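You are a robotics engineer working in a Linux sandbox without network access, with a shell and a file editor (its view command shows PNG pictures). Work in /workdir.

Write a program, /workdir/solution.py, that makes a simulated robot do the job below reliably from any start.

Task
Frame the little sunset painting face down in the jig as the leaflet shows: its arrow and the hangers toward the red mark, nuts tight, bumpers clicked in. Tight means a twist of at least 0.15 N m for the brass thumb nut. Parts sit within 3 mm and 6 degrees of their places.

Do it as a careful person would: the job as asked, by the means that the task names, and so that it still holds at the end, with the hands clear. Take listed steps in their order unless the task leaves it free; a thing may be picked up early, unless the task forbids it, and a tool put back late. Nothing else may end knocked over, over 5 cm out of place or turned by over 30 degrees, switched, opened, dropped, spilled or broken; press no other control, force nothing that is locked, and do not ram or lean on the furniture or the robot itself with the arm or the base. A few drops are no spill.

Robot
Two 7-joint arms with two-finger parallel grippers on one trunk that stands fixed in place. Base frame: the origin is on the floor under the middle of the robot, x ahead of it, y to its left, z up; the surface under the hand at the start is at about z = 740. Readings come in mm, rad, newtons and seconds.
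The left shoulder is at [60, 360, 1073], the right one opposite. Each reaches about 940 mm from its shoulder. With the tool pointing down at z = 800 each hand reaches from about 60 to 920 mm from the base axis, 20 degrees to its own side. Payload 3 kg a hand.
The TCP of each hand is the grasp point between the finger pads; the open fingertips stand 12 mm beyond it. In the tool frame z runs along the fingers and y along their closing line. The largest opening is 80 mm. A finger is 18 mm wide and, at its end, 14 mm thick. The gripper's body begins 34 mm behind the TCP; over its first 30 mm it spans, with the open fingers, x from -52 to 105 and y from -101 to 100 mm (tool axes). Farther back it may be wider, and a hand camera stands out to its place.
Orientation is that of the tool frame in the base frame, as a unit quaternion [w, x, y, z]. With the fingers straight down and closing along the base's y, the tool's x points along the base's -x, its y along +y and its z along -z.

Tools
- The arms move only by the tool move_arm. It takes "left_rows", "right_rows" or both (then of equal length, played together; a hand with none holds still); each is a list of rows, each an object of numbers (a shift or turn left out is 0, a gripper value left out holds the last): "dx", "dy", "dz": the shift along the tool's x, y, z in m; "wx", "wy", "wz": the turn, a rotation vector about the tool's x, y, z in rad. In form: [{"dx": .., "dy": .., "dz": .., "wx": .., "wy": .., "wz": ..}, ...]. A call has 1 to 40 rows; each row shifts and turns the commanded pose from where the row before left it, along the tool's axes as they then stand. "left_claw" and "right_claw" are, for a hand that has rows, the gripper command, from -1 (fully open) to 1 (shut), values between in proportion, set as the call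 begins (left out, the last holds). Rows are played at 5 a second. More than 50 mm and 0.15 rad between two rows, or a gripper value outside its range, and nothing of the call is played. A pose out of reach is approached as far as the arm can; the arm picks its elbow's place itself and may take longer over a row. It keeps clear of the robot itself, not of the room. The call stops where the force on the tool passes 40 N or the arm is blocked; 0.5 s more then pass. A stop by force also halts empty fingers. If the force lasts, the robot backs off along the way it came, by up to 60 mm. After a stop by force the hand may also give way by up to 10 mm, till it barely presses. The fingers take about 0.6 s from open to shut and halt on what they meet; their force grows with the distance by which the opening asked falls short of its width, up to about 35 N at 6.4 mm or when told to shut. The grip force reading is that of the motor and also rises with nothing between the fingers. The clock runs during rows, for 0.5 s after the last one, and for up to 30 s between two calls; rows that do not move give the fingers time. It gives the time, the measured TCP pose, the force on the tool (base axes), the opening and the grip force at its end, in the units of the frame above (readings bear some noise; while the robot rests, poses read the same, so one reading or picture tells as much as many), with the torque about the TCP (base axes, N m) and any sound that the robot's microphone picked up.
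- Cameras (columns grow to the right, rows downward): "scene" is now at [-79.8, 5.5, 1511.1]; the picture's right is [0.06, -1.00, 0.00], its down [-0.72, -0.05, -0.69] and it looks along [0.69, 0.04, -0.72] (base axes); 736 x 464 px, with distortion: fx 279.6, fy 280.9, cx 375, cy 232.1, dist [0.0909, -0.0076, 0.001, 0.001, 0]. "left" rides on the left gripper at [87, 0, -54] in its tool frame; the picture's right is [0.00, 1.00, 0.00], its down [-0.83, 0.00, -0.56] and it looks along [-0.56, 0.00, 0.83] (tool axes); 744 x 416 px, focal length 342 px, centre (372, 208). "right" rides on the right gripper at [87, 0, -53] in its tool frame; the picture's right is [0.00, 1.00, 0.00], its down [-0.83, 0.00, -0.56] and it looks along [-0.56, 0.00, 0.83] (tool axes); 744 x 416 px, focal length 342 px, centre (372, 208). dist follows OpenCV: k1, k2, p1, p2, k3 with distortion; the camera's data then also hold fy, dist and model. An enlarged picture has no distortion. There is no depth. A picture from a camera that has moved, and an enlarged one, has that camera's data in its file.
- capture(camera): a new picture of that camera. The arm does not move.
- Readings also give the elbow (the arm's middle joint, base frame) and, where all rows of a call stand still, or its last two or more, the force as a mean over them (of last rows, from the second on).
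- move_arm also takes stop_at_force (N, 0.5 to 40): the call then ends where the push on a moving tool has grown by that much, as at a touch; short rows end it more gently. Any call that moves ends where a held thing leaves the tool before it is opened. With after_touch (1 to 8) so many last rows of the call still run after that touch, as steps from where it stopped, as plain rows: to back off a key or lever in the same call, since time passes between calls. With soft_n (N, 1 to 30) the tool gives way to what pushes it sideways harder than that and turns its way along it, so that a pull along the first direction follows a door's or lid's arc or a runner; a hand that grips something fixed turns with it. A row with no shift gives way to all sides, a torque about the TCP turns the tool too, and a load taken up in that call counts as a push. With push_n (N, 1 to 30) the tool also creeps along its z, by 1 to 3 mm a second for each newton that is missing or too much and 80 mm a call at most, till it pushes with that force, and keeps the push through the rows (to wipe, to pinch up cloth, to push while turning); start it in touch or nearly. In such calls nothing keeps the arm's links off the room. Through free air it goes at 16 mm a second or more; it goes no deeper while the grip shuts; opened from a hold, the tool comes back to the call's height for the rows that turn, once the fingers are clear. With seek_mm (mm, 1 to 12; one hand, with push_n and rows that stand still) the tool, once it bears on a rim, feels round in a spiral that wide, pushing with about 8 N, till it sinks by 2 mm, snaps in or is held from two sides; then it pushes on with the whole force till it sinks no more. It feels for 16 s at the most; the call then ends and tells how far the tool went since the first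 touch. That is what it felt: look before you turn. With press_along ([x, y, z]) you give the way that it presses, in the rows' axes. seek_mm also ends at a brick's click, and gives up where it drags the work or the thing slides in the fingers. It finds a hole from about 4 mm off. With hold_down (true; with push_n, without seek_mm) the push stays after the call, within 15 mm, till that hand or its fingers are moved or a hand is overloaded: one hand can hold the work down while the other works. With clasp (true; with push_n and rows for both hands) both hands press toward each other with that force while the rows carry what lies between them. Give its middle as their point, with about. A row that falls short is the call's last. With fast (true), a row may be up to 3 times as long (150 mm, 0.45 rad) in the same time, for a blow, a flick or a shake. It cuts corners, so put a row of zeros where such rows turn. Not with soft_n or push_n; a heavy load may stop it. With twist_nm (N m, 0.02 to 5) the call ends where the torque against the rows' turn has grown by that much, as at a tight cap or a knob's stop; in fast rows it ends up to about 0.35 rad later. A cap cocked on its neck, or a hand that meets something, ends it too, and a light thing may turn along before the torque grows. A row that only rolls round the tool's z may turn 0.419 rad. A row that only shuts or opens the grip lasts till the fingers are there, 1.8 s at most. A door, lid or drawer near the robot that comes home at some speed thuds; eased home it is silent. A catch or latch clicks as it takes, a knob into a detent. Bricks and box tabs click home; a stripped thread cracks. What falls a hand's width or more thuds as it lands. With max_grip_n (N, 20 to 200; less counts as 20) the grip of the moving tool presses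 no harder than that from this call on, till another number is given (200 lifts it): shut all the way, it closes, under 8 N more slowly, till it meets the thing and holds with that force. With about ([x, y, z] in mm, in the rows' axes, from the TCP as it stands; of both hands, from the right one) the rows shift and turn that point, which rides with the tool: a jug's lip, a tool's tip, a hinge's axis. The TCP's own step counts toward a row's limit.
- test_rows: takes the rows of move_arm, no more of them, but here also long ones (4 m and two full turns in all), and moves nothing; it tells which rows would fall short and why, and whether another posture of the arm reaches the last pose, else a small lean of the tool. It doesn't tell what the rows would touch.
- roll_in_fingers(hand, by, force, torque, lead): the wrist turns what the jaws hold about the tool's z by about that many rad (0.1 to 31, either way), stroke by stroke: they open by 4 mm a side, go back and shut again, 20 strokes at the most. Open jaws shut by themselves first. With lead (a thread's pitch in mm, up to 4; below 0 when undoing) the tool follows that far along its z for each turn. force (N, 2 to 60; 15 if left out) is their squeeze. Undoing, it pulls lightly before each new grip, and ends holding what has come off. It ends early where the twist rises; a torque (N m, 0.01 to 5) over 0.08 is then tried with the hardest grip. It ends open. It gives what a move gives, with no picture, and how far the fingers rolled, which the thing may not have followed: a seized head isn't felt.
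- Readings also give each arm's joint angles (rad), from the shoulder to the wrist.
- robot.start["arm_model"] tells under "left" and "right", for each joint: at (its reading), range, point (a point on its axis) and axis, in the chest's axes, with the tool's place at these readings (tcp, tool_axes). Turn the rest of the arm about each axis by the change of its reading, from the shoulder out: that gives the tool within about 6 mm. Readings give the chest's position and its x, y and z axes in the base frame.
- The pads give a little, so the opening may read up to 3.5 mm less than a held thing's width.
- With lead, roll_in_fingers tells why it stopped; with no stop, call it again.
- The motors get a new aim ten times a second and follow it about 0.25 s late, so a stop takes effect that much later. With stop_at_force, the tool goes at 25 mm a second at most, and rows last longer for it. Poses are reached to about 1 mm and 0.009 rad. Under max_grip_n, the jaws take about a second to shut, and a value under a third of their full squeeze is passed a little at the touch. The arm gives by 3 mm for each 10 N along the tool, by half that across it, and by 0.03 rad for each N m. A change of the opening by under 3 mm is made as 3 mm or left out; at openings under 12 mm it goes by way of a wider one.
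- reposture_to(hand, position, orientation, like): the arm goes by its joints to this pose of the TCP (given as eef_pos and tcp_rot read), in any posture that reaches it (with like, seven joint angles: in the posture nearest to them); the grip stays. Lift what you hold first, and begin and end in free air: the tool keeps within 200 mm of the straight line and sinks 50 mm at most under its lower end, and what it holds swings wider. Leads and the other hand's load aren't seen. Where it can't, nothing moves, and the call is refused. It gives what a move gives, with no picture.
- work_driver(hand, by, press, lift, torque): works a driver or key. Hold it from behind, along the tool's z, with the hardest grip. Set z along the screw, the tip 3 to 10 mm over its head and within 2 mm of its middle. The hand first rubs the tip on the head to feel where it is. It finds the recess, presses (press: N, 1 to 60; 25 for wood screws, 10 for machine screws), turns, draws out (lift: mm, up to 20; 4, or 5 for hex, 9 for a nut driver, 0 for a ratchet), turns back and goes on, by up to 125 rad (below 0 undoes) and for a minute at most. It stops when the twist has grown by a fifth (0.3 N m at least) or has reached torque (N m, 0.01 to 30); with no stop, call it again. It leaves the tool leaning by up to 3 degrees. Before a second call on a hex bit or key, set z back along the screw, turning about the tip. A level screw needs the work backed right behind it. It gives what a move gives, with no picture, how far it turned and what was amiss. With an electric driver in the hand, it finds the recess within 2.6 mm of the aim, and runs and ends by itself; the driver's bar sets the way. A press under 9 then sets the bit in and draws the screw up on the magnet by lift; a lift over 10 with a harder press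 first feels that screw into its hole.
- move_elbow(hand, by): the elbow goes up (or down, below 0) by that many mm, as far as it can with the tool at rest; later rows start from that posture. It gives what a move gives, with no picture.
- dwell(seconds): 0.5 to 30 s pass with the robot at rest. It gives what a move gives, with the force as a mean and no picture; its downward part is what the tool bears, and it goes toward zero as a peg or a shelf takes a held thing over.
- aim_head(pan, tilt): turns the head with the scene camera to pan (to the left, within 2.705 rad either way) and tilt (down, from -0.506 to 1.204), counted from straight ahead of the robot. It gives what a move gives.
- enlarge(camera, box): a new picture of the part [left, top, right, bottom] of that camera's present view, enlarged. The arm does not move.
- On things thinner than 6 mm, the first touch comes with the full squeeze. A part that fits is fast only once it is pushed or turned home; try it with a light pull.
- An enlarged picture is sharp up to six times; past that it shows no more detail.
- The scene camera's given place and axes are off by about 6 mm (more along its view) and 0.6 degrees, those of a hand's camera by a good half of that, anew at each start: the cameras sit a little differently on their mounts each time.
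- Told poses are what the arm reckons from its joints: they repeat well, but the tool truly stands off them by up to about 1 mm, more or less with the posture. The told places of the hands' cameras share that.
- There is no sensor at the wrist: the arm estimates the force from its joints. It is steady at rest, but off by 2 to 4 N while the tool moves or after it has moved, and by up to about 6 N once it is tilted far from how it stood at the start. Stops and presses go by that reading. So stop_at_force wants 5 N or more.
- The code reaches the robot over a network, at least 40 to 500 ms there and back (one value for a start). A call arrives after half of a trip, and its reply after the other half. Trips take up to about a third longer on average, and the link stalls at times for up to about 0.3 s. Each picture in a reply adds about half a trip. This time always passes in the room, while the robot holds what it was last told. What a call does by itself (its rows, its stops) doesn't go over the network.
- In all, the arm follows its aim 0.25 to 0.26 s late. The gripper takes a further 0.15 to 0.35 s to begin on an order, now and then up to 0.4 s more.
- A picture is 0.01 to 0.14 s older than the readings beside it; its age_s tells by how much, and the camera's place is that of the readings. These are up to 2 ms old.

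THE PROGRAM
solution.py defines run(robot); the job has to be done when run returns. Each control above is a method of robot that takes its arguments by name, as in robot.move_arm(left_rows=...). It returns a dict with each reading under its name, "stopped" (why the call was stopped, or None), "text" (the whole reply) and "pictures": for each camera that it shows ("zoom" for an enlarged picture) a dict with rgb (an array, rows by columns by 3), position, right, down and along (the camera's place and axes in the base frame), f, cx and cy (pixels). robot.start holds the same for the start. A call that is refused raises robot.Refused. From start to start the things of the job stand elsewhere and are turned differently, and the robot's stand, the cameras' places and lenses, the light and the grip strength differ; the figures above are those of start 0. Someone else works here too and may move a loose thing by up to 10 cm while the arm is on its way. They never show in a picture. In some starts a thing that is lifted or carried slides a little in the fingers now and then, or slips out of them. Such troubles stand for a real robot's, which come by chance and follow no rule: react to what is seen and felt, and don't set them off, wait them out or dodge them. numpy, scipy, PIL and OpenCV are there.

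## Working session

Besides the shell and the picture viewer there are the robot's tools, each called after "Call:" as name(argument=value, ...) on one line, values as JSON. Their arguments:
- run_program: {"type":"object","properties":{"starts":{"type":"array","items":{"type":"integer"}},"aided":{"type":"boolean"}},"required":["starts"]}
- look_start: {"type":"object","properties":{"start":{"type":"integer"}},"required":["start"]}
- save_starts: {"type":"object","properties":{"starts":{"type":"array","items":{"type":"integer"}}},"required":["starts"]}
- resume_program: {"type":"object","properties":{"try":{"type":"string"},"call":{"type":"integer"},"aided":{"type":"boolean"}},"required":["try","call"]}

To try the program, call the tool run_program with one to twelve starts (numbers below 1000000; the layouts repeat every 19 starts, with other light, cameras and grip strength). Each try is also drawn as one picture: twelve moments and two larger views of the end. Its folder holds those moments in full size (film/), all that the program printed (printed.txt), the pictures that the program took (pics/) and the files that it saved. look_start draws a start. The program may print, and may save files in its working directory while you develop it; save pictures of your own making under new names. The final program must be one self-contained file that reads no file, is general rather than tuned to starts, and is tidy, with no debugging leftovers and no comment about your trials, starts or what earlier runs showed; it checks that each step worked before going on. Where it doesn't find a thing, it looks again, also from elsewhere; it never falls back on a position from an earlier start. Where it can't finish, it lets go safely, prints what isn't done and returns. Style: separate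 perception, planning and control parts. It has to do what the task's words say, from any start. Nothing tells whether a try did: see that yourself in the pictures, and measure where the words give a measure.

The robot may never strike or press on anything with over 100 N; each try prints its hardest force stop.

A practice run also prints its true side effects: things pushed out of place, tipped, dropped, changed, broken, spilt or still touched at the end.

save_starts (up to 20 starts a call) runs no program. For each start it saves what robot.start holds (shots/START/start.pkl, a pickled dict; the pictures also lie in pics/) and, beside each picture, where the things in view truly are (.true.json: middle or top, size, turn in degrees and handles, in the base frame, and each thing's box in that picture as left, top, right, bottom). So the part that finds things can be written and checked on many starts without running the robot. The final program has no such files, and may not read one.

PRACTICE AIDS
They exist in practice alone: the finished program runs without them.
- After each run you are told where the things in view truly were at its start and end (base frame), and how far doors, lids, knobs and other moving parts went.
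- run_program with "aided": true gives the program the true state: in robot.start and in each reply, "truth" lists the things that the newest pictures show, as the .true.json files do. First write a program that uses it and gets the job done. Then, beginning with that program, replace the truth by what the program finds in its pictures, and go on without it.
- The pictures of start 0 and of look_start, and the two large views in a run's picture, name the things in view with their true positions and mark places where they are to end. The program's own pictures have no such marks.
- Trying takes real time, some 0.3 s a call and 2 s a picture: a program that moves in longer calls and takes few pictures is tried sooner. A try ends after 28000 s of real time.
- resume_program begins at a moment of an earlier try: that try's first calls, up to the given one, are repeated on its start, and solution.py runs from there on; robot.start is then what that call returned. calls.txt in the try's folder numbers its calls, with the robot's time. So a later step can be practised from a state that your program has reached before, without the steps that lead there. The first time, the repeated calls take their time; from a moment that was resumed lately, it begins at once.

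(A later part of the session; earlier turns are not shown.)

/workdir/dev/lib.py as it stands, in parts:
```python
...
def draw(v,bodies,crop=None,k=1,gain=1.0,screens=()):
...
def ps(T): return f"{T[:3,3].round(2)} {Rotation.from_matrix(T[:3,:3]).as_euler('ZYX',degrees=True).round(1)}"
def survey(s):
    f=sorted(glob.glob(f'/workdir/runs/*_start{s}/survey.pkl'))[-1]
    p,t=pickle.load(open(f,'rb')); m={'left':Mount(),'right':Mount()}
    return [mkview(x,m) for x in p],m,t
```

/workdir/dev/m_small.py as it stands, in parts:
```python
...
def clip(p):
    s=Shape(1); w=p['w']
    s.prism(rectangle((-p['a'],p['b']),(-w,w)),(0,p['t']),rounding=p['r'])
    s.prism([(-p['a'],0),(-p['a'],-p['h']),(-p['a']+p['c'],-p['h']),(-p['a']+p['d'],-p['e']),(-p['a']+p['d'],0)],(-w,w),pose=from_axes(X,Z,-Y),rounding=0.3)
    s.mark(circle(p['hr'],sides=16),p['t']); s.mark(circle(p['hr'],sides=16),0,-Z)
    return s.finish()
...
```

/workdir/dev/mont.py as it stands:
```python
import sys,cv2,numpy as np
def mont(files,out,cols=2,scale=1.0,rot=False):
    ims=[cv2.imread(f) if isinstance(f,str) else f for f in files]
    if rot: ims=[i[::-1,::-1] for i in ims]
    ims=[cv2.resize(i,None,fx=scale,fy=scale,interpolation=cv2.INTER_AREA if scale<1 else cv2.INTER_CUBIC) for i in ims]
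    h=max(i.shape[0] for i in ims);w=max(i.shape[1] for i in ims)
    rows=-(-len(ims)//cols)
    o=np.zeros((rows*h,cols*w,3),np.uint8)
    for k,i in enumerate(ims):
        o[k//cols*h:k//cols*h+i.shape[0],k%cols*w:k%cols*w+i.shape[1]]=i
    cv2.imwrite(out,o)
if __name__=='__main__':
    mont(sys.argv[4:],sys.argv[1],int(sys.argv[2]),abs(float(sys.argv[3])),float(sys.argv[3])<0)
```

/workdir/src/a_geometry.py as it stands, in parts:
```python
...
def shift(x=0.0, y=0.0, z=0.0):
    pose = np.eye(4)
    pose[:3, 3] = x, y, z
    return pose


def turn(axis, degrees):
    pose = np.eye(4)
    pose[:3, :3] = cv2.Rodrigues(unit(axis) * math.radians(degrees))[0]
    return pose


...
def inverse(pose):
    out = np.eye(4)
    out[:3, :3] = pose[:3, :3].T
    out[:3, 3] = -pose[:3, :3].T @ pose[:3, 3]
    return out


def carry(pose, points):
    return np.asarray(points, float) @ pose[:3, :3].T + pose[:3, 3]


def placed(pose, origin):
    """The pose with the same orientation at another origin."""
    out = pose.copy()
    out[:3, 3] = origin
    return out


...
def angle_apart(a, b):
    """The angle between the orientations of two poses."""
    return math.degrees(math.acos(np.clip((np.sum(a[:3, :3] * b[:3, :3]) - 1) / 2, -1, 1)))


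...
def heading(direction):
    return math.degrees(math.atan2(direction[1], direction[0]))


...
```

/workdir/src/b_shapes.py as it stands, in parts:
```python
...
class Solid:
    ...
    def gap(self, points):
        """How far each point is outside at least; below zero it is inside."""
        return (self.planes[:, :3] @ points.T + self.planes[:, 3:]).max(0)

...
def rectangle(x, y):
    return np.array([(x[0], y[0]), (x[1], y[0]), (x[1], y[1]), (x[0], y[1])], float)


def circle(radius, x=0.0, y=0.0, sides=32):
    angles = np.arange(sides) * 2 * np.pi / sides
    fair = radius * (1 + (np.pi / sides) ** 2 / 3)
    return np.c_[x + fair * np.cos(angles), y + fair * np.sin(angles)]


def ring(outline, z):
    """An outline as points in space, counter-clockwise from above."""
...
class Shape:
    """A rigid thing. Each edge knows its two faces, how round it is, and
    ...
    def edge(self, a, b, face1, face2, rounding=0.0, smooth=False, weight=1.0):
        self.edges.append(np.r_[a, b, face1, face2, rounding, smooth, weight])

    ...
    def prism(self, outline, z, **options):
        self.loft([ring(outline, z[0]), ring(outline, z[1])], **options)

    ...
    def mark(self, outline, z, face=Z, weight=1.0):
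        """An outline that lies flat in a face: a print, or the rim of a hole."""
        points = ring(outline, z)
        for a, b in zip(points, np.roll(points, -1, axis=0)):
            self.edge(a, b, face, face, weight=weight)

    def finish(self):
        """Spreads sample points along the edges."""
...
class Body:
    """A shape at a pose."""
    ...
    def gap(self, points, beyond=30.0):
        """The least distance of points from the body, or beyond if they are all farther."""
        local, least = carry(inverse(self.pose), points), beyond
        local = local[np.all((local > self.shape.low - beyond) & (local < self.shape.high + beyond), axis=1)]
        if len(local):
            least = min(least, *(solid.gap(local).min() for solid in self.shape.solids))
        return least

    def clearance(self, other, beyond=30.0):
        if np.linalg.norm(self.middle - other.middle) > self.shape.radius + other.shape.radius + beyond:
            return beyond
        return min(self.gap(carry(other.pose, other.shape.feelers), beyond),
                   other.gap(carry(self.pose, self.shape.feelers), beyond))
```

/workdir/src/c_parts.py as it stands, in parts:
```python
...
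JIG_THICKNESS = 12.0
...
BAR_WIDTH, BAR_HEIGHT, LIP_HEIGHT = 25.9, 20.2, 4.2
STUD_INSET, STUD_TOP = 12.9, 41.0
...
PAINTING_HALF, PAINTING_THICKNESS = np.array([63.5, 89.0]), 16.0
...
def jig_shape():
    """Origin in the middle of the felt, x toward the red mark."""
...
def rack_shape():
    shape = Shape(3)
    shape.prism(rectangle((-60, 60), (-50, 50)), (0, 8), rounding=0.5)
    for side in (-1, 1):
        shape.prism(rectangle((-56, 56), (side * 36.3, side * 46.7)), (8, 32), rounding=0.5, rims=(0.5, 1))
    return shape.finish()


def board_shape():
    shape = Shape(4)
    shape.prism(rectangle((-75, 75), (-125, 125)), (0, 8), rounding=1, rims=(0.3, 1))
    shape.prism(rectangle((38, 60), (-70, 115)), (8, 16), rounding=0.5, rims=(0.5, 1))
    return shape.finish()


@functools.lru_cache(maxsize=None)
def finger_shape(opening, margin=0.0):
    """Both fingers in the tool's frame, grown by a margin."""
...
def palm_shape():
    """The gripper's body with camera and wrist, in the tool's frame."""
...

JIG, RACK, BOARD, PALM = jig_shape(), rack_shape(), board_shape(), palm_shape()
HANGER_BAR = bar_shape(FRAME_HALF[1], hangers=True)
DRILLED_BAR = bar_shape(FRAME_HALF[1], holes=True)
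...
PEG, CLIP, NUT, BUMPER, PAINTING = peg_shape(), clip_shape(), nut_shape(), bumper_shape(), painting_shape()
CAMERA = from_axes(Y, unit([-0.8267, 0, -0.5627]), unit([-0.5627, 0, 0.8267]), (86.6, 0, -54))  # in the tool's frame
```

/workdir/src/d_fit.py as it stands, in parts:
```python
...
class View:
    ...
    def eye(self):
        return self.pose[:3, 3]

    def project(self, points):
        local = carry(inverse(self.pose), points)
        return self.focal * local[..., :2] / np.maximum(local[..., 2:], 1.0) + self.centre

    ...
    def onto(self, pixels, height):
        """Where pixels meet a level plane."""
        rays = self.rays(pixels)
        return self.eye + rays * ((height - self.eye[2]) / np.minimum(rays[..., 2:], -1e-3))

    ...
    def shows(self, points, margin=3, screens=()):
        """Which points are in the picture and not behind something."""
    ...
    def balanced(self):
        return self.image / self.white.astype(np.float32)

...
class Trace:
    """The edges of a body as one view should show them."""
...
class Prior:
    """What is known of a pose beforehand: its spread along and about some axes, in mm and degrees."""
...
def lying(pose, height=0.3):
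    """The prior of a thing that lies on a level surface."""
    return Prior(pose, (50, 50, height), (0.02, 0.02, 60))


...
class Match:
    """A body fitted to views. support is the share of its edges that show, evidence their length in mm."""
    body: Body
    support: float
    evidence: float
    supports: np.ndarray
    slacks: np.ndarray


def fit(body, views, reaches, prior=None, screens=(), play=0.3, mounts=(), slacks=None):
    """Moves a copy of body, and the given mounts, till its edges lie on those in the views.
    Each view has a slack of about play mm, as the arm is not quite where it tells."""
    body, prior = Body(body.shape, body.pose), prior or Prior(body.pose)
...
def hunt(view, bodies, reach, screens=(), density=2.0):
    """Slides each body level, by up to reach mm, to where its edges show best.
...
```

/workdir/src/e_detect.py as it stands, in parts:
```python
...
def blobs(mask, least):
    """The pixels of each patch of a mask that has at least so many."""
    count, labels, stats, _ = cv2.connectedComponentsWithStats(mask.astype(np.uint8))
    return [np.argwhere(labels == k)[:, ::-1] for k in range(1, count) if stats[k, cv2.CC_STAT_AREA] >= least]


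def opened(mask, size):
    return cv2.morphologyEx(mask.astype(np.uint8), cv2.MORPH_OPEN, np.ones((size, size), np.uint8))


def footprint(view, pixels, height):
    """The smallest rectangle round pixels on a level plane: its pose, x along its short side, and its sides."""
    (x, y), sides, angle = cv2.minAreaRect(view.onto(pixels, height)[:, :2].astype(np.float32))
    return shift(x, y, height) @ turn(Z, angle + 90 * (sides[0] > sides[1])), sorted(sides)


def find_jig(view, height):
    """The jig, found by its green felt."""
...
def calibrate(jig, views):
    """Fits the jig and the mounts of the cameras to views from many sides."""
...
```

View /workdir/pics/m.png

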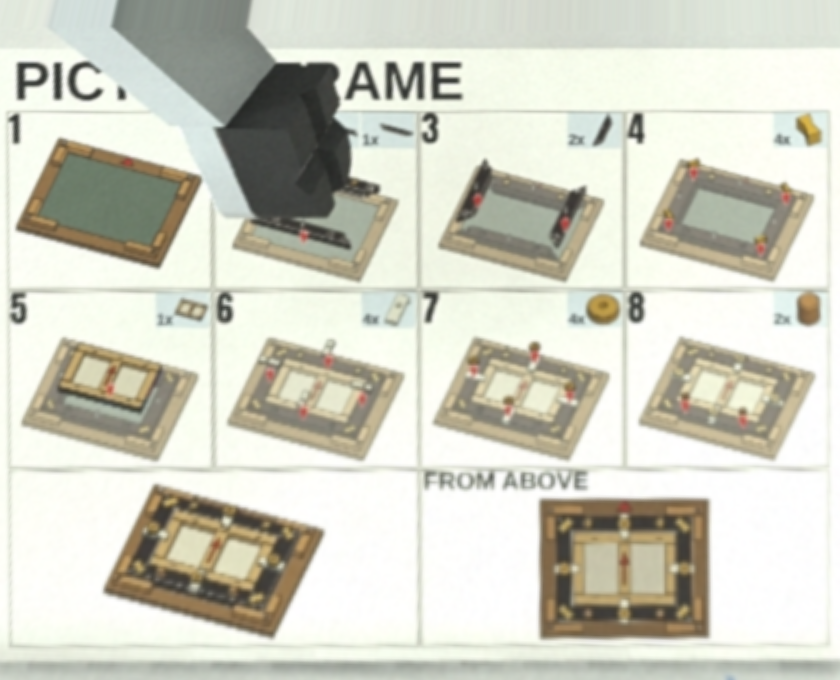

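```bash
cd /workdir; python3 - <<'E'
s=open('/workdir/src/c_parts.py').read()
s=s.replace('''@functools.lru_cache(maxsize=None)
def finger_shape''','''def leaflet_shape():
    """Origin in the middle of the foot, x up the sheet."""
    shape = Shape(6)
    shape.prism(rectangle((0, 306), (-214.5, 214.5)), (-8, 0), rims=(0, 1))
    for x in (7.5, 96.5, 185, 274):
        shape.edge((x, -205, 0), (x, 205, 0), Z, Z)
    for x, y in ((7.5, -205), (96.5, -102.5), (7.5, 0), (96.5, 102.5), (7.5, 205)):
        shape.edge((x, y, 0), (274, y, 0), Z, Z)
    shape.mark(rectangle((11, 80.5), (-144.5, -60.5)), 0, weight=3)
    return shape.finish()


@functools.lru_cache(maxsize=None)
def finger_shape''')
s=s.replace("JIG, RACK, BOARD, PALM = jig_shape(), rack_shape(), board_shape(), palm_shape()","JIG, RACK, BOARD, LEAFLET, PALM = jig_shape(), rack_shape(), board_shape(), leaflet_shape(), palm_shape()")
s=s.replace('''CAMERA = from''','''BARS = (HANGER_BAR, DRILLED_BAR, SHORT_BAR)
NAMES = {HANGER_BAR: "hanger bar", DRILLED_BAR: "drilled bar", SHORT_BAR: "short bar", PEG: "peg", CLIP: "clip",
         NUT: "nut", BUMPER: "bumper", PAINTING: "painting", RACK: "rack", BOARD: "board", JIG: "jig",
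         LEAFLET: "leaflet"}
CAMERA = from''')
s=s.rstrip('\n')+'''

# The ways in which a small part can lie: how it is tipped, and the headings that tell it apart.
LIES = {
    PEG: [(tip, range(0, 180, 12)) for tip in (np.eye(4), turn(X, 90), turn(Y, 90))],
    CLIP: [(tip, range(0, 360, 8)) for tip in (turn(Y, 7), turn(X, 180), turn(X, 90), turn(X, -90))],
    NUT: [(np.eye(4), [0]), (turn(X, 180), [0])] + [(turn(Y, a), range(0, 360, 30)) for a in (30, 55, 90)],
    BUMPER: [(np.eye(4), [0]), (turn(Y, 90), range(0, 180, 15))],
}


def set_down(shape, attitude, spot):
    """The body in an attitude with its middle over a spot and its lowest point on it."""
    corners = carry(placed(attitude, (0, 0, 0)), shape.corners)
    middle = attitude[:3, :3] @ shape.middle
    return Body(shape, placed(attitude, np.asarray(spot) - (middle[0], middle[1], corners[:, 2].min())))


'''
open('/workdir/src/c_parts.py','w').write(s)
E
cat >> src/e_detect.py <<'E'
def locate(view, views, guesses, reach, screens=(), tries=2):
    """The best fit of a large thing that lies within reach of one of the guesses."""
    found = hunt(view, guesses, reach, screens, density=min(1.0, 30 / reach))[:tries]
    coarse = (reach / 12,) if reach > 40 else ()
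    views = [other for other in views if len(Trace(other, found[0][1], screens).chosen) > 30] or [view]
    matches = [fit(body, views, coarse + (4, 3, 2, 1.5, 1), lying(body.pose, 1), screens) for _, body in found]
    return max(matches, key=lambda match: match.evidence * match.support)


def clear_of(view, bodies):
    """The mask of the pixels that none of the bodies, nor a finger, covers."""
    mask = np.ones(view.rgb.shape[:2], np.uint8)
    for body in (*view.screens, *bodies):
        for solid in body.shape.solids:
            corners = carry(body.pose, solid.corners)
            if np.all((corners - view.eye) @ view.pose[:3, 2] > 5):
                cv2.fillConvexPoly(mask, cv2.convexHull(np.round(view.project(corners)).astype(np.int32)), 0)
    return mask > 0


def patches(views, test, height, short, long, covered=()):
    """The footprints of the patches whose colour passes a test and whose sides lie in the given ranges."""
    for view in views:
        mask = test(*view.balanced.transpose(2, 0, 1)) & clear_of(view, covered)
        for pixels in blobs(opened(mask, 5), 800):
            pose, sides = footprint(view, pixels, height)
            if short[0] < sides[0] < short[1] and long[0] < sides[1] < long[1]:
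                yield view, pose, sides


def find_bars(views, table, screens):
    """The dark bars that stand on the table."""
    def dark(red, green, blue):
        return (red + green + blue < 1.6) & (green < 1.03 * red) & (blue > 0.6 * red)

    bars = []
    for view, pose, sides in patches(views, dark, table + 10, (18, 75), (110, 290), screens):
        if any(bar.gap(pose[None, :3, 3]) < 3 for bar in bars):
            continue
        guesses = [set_down(shape, pose @ turn(Z, 90 + flip + yaw), (*pose[:2, 3], table))
                   for shape in (HANGER_BAR, SHORT_BAR) for flip in (0, 180) for yaw in np.arange(-6, 7, 1.5)]
        match = locate(view, views, guesses, max(20, (250 - sides[1]) / 2), screens, tries=4)
        if match.support > 0.42 and all(bar.clearance(match.body) > -3 for bar in bars):
            bars.append(named_bar(match.body, views))
    return bars


def named_bar(bar, views):
    """Tells the long bars apart by the brass of the hangers."""
    if bar.shape is SHORT_BAR:
        return bar
    points = carry(bar.pose, np.vstack([ring(circle(5, x, STUD_INSET, 8), BAR_HEIGHT + 2) for x in (-60, 60)]))
    tints = np.vstack([view.tints(points[view.shows(points)]) for view in views])
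    return Body(HANGER_BAR if np.mean(tints[:, 2] < 0.6 * tints[:, 1]) > 0.4 else DRILLED_BAR, bar.pose)


def find_painting(views, table):
    """The painting face up on its rack. Its sky is pink and its sea blue."""
    def vivid(red, green, blue):
        colours = np.stack([red, green, blue])
        paint = (blue > 1.15 * green) | (blue > 1.4 * red) | (red > 2 * green)
        paint &= colours.max(0) > 1.25 * colours.min(0)
        return cv2.morphologyEx(paint.astype(np.uint8), cv2.MORPH_CLOSE, np.ones((9, 9), np.uint8)) > 0

    foot = table + RACK.high[2]
    for view, pose, _ in patches(views, vivid, foot + PAINTING_THICKNESS, (95, 165), (150, 220)):
        guesses = [set_down(PAINTING, pose @ turn(Z, yaw) @ turn(X, 180), (*pose[:2, 3], foot)) for yaw in range(-8, 9)]
        match = locate(view, views, guesses, 25)
        if match.support > 0.4:
            points = carry(match.body.pose, [(x, y, 0) for x in (-40, -30, 30, 40) for y in range(-75, 76, 15)])
            tints = view.tints(points)
            warmth = tints[:, 0] / tints.sum(1)
            sea, sky = (np.median(half) for half in np.split(warmth, 2))
            return Body(PAINTING, match.body.pose @ turn(Z, 180 * (sea > sky)))
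    return None


def find_board(views, table, screens):
    """The wooden board on which some of the parts lie."""
    def wooden(red, green, blue):
        return (red > 1.15 * green) & (green > 1.25 * blue)

    for view, pose, _ in patches(views, wooden, table + 8, (120, 200), (200, 300), screens):
        guesses = [set_down(BOARD, pose @ turn(Z, flip + yaw), (*pose[:2, 3], table))
                   for flip in (0, 180) for yaw in range(-8, 9)]
        match = locate(view, views, guesses, 30, screens)
        if match.support > 0.4:
            return match.body
    return None


def find_leaflet(view, jig):
    """The leaflet, which leans back behind the jig."""
    guesses = [Body(LEAFLET, jig.pose @ shift(260, 0, -JIG_THICKNESS) @ turn(Z, yaw) @ turn(Y, -60))
               for yaw in range(-24, 25, 3)]
    for reach in (170, 30):
        guess = hunt(view, guesses, reach, density=0.45 if reach > 100 else 1.0)[0][1]
        guesses = [Body(LEAFLET, placed(turn(Z, yaw) @ guess.pose, guess.pose[:3, 3])) for yaw in range(-5, 6)]
    match = locate(view, [view], guesses, 15)
    return match.body, match.support


def ground_under(point, bodies, table):
    """The height of the highest surface at a place."""
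    column = np.c_[np.tile(point[:2], (120, 1)), table + 0.5 * np.arange(120)]
    height = table
    for body in bodies:
        if np.linalg.norm(body.middle[:2] - point[:2]) < body.shape.radius:
            local = carry(inverse(body.pose), column)
            inside = np.any([solid.gap(local) < 0 for solid in body.shape.solids], axis=0)
            height = max(height, column[inside, 2].max(initial=table - 0.25) + 0.25)
    return height


def odd_spots(view, known, table):
    """The places where a view shows edges of several directions that no known body accounts for."""
    scale = view.scale(view.onto(view.size / 2, table))
    dx, dy = (cv2.Sobel(view.image, cv2.CV_32F, *order, scale=0.25) for order in ((1, 0), (0, 1)))
    xx, xy, yy = (np.sum(a * b, axis=2) for a, b in ((dx, dx), (dx, dy), (dy, dy)))
    firm = np.clip((np.sqrt(xx + yy) / (view.image.mean(2) + 25) - 0.04) / 0.08, 0, 1)
    free = clear_of(view, [body for body in known if body.shape not in (JIG, BOARD)]).astype(np.uint8)
    for body in known:
        trace = Trace(view, body)
        half = trace.along * (0.6 * body.shape.spacing * trace.scale)[:, None]
        cv2.polylines(free, np.round(np.stack([trace.pixels - half, trace.pixels + half], 1)).astype(np.int32), False, 0)
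    weight = firm * cv2.erode(free, np.ones((2 * round(0.8 * scale + 1) + 1,) * 2, np.uint8)) / (xx + yy + 1e-6)
    xx, xy, yy = (cv2.GaussianBlur(weight * term, (0, 0), 6 * scale) for term in (xx, xy, yy))
    oddness = scale * ((xx + yy) / 2 - np.hypot((xx - yy) / 2, xy))
    peaks = np.argwhere((oddness == ndimage.maximum_filter(oddness, round(12 * scale))) & (oddness > 0.03))
    return [(oddness[y, x], view.onto((x, y), table + 10)) for y, x in peaks]


def colour_class(tints):
    """Which kinds of part could have each of these colours."""
    red, green, blue = tints.T
    yellow = (blue < 0.62 * green) & (green > 0.68 * red) & (green < 1.08 * red)
    glare = (tints.min(1) > 0.7) & (blue < 1.02 * green)
    return {PEG: yellow, NUT: yellow | glare & (green > 1.0),
            CLIP: (tints.min(1) > 0.78 * tints.max(1)) & (green > 0.5),
            BUMPER: (blue > 0.45 * green) & (blue < 0.9 * green) & (green > 0.58 * red) & (green < 0.92 * red)}


def colour_support(body, views, screens=()):
    """The share of a body's inner points that show in its own colour."""
    inner = carry(body.pose, body.shape.middle + 0.7 * (body.shape.feelers - body.shape.middle))
    tints = np.vstack([view.tints(inner[view.shows(inner, screens=screens)]) for view in views])
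    return np.mean(colour_class(tints)[body.shape]) if len(tints) else 0.0


def recognise(views, spot, shapes, screens, reach, tries=3):
    """Fits of small parts that lie near a spot on the ground, the best first. views[0] is searched."""
    matches = []
    for shape in shapes:
        found = []
        for tip, headings in LIES[shape]:
            guesses = [set_down(shape, turn(Z, yaw) @ tip, spot) for yaw in headings]
            ranked = hunt(views[0], guesses, reach, screens, density=1.6)
            found += ranked[:1] + [pair for pair in ranked if angle_apart(pair[1].pose, ranked[0][1].pose) > 90][:1]
        found = [pair for pair in found if pair[0] > 0.2 and colour_support(pair[1], views[:1], screens) > 0.35]
        for _, body in sorted(found, key=lambda pair: -pair[0])[:tries]:
            match = fit(body, views, (3, 2.5, 2, 1.5, 1, 1), Prior(body.pose, (5, 5, 2), (8, 8, 15)), screens)
            match.support *= min(1.0, colour_support(match.body, views, screens) / 0.6)
            matches.append(match)
    return sorted(matches, key=lambda match: -match.merit)


E
python3 - <<'E'
s=open('/workdir/src/d_fit.py').read()
s=s.replace("    slacks: np.ndarray\n","""    slacks: np.ndarray

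    @property
    def merit(self):
        return self.evidence * self.support ** 2
""")
open('/workdir/src/d_fit.py','w').write(s)
E
cat > /tmp/t.py <<'E'
exec(open('/workdir/dev/lib.py').read())
ims=[]
for s in range(4):
    vs,m,tr=survey(s); wide=[v for v in vs if v.p['box'] is None]
    r=calibrate(find_jig(wide[0],752),wide); jig=r.body; table=jig.pose[2,3]-12
    top=[v for v in wide if v.p['tag'][:3] in('nea','far')]
    t=time.time()
    P=find_painting(top,table); B=find_board(top,table,[jig,P]); L,ls=find_leaflet(wide[1],jig); bars=find_bars(top,table,[jig,P])
    print(s,time.time()-t); print(' P',P and ps(P.pose),'B',B and ps(inverse(jig.pose)@B.pose),'L',ps(inverse(jig.pose)@L.pose),ls)
    for b in bars: print(' ',NAMES[b.shape],b.middle,round(heading(b.pose[:3,0]),1))
    known=[jig,P,B,L]+bars
    pickle.dump(([m[k].correction for k in m],[(NAMES[b.shape],b.pose) for b in known]),open(f'/tmp/known{s}.pkl','wb'))
    for v in [top[i] for i in (4,)]:
        im=draw(v,known)
        for o,p in odd_spots(v,known,table): x,y=v.project(p).astype(int); cv2.circle(im,(x,y),12,(0,0,255),1); cv2.putText(im,f'{o*100:.0f}',(x+10,y-8),0,.4,(0,0,255))
        ims.append(im)
mont(ims,'/workdir/pics/m.png',2,1)
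E
python3 /tmp/t.py
```

```text
0 2.6528029441833496
 P [798.22 -96.31 786.86] [  4.4  -0.  180. ] B [ -71.9  -310.07  -11.68] [-0.   0.1 -0. ] L [250.6  -47.23 -13.31] [  5.3 -60.    0.1] 0.5473857456409972
  short bar [646.27 483.22 760.77] 1.3
  hanger bar [761.15 553.25 760.63] -4.3
  short bar [656.8  680.4  760.04] -160.0
  drilled bar [745.62 414.93 760.77] 2.3
1 2.0300798416137695
 P [ 701.12 -192.09  787.28] [ 12.8  -0.  180. ] B [ -92.56 -323.71  -11.7 ] [-0.3  0.  -0. ] L [262.9  -76.85 -13.72] [ -6. -60.   0.] 0.6303788134445091
  hanger bar [621.71 427.79 760.98] 1.4
  short bar [612.82 566.95 760.7 ] 144.9
  drilled bar [580.92 306.37 760.93] 175.2
2 3.0713050365448
 P [ 791.47 -208.75  788.16] [  -0.5   -0.  -180. ] B [ -71.91 -309.99  -11.45] [-0.  0. -0.] L [227.34  90.47 -13.71] [  2.8 -60.    0. ] 0.6081431879373043
  hanger bar [630.13 456.29 761.99] 2.5
  drilled bar [702.84 295.5  762.04] -8.1
  short bar [731.33 550.97 762.13] -23.2
  short bar [732.08 370.58 761.83] -0.9
3 2.3665735721588135
 P [ 656.99 -223.23  788.18] [  6.7  -0.  180. ] B [ -71.79 -309.96  -11.57] [-0.   0.1  0. ] L [261.61 -43.07 -12.13] [  9.4 -60.    0.1] 0.5606019023855577
  drilled bar [512.18 314.04 761.54] -1.5
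  hanger bar [525.64 438.93 761.28] -34.5
  short bar [635.85 574.92 760.99] 169.9
  short bar [691.89 201.71 762.52] 85.1
```

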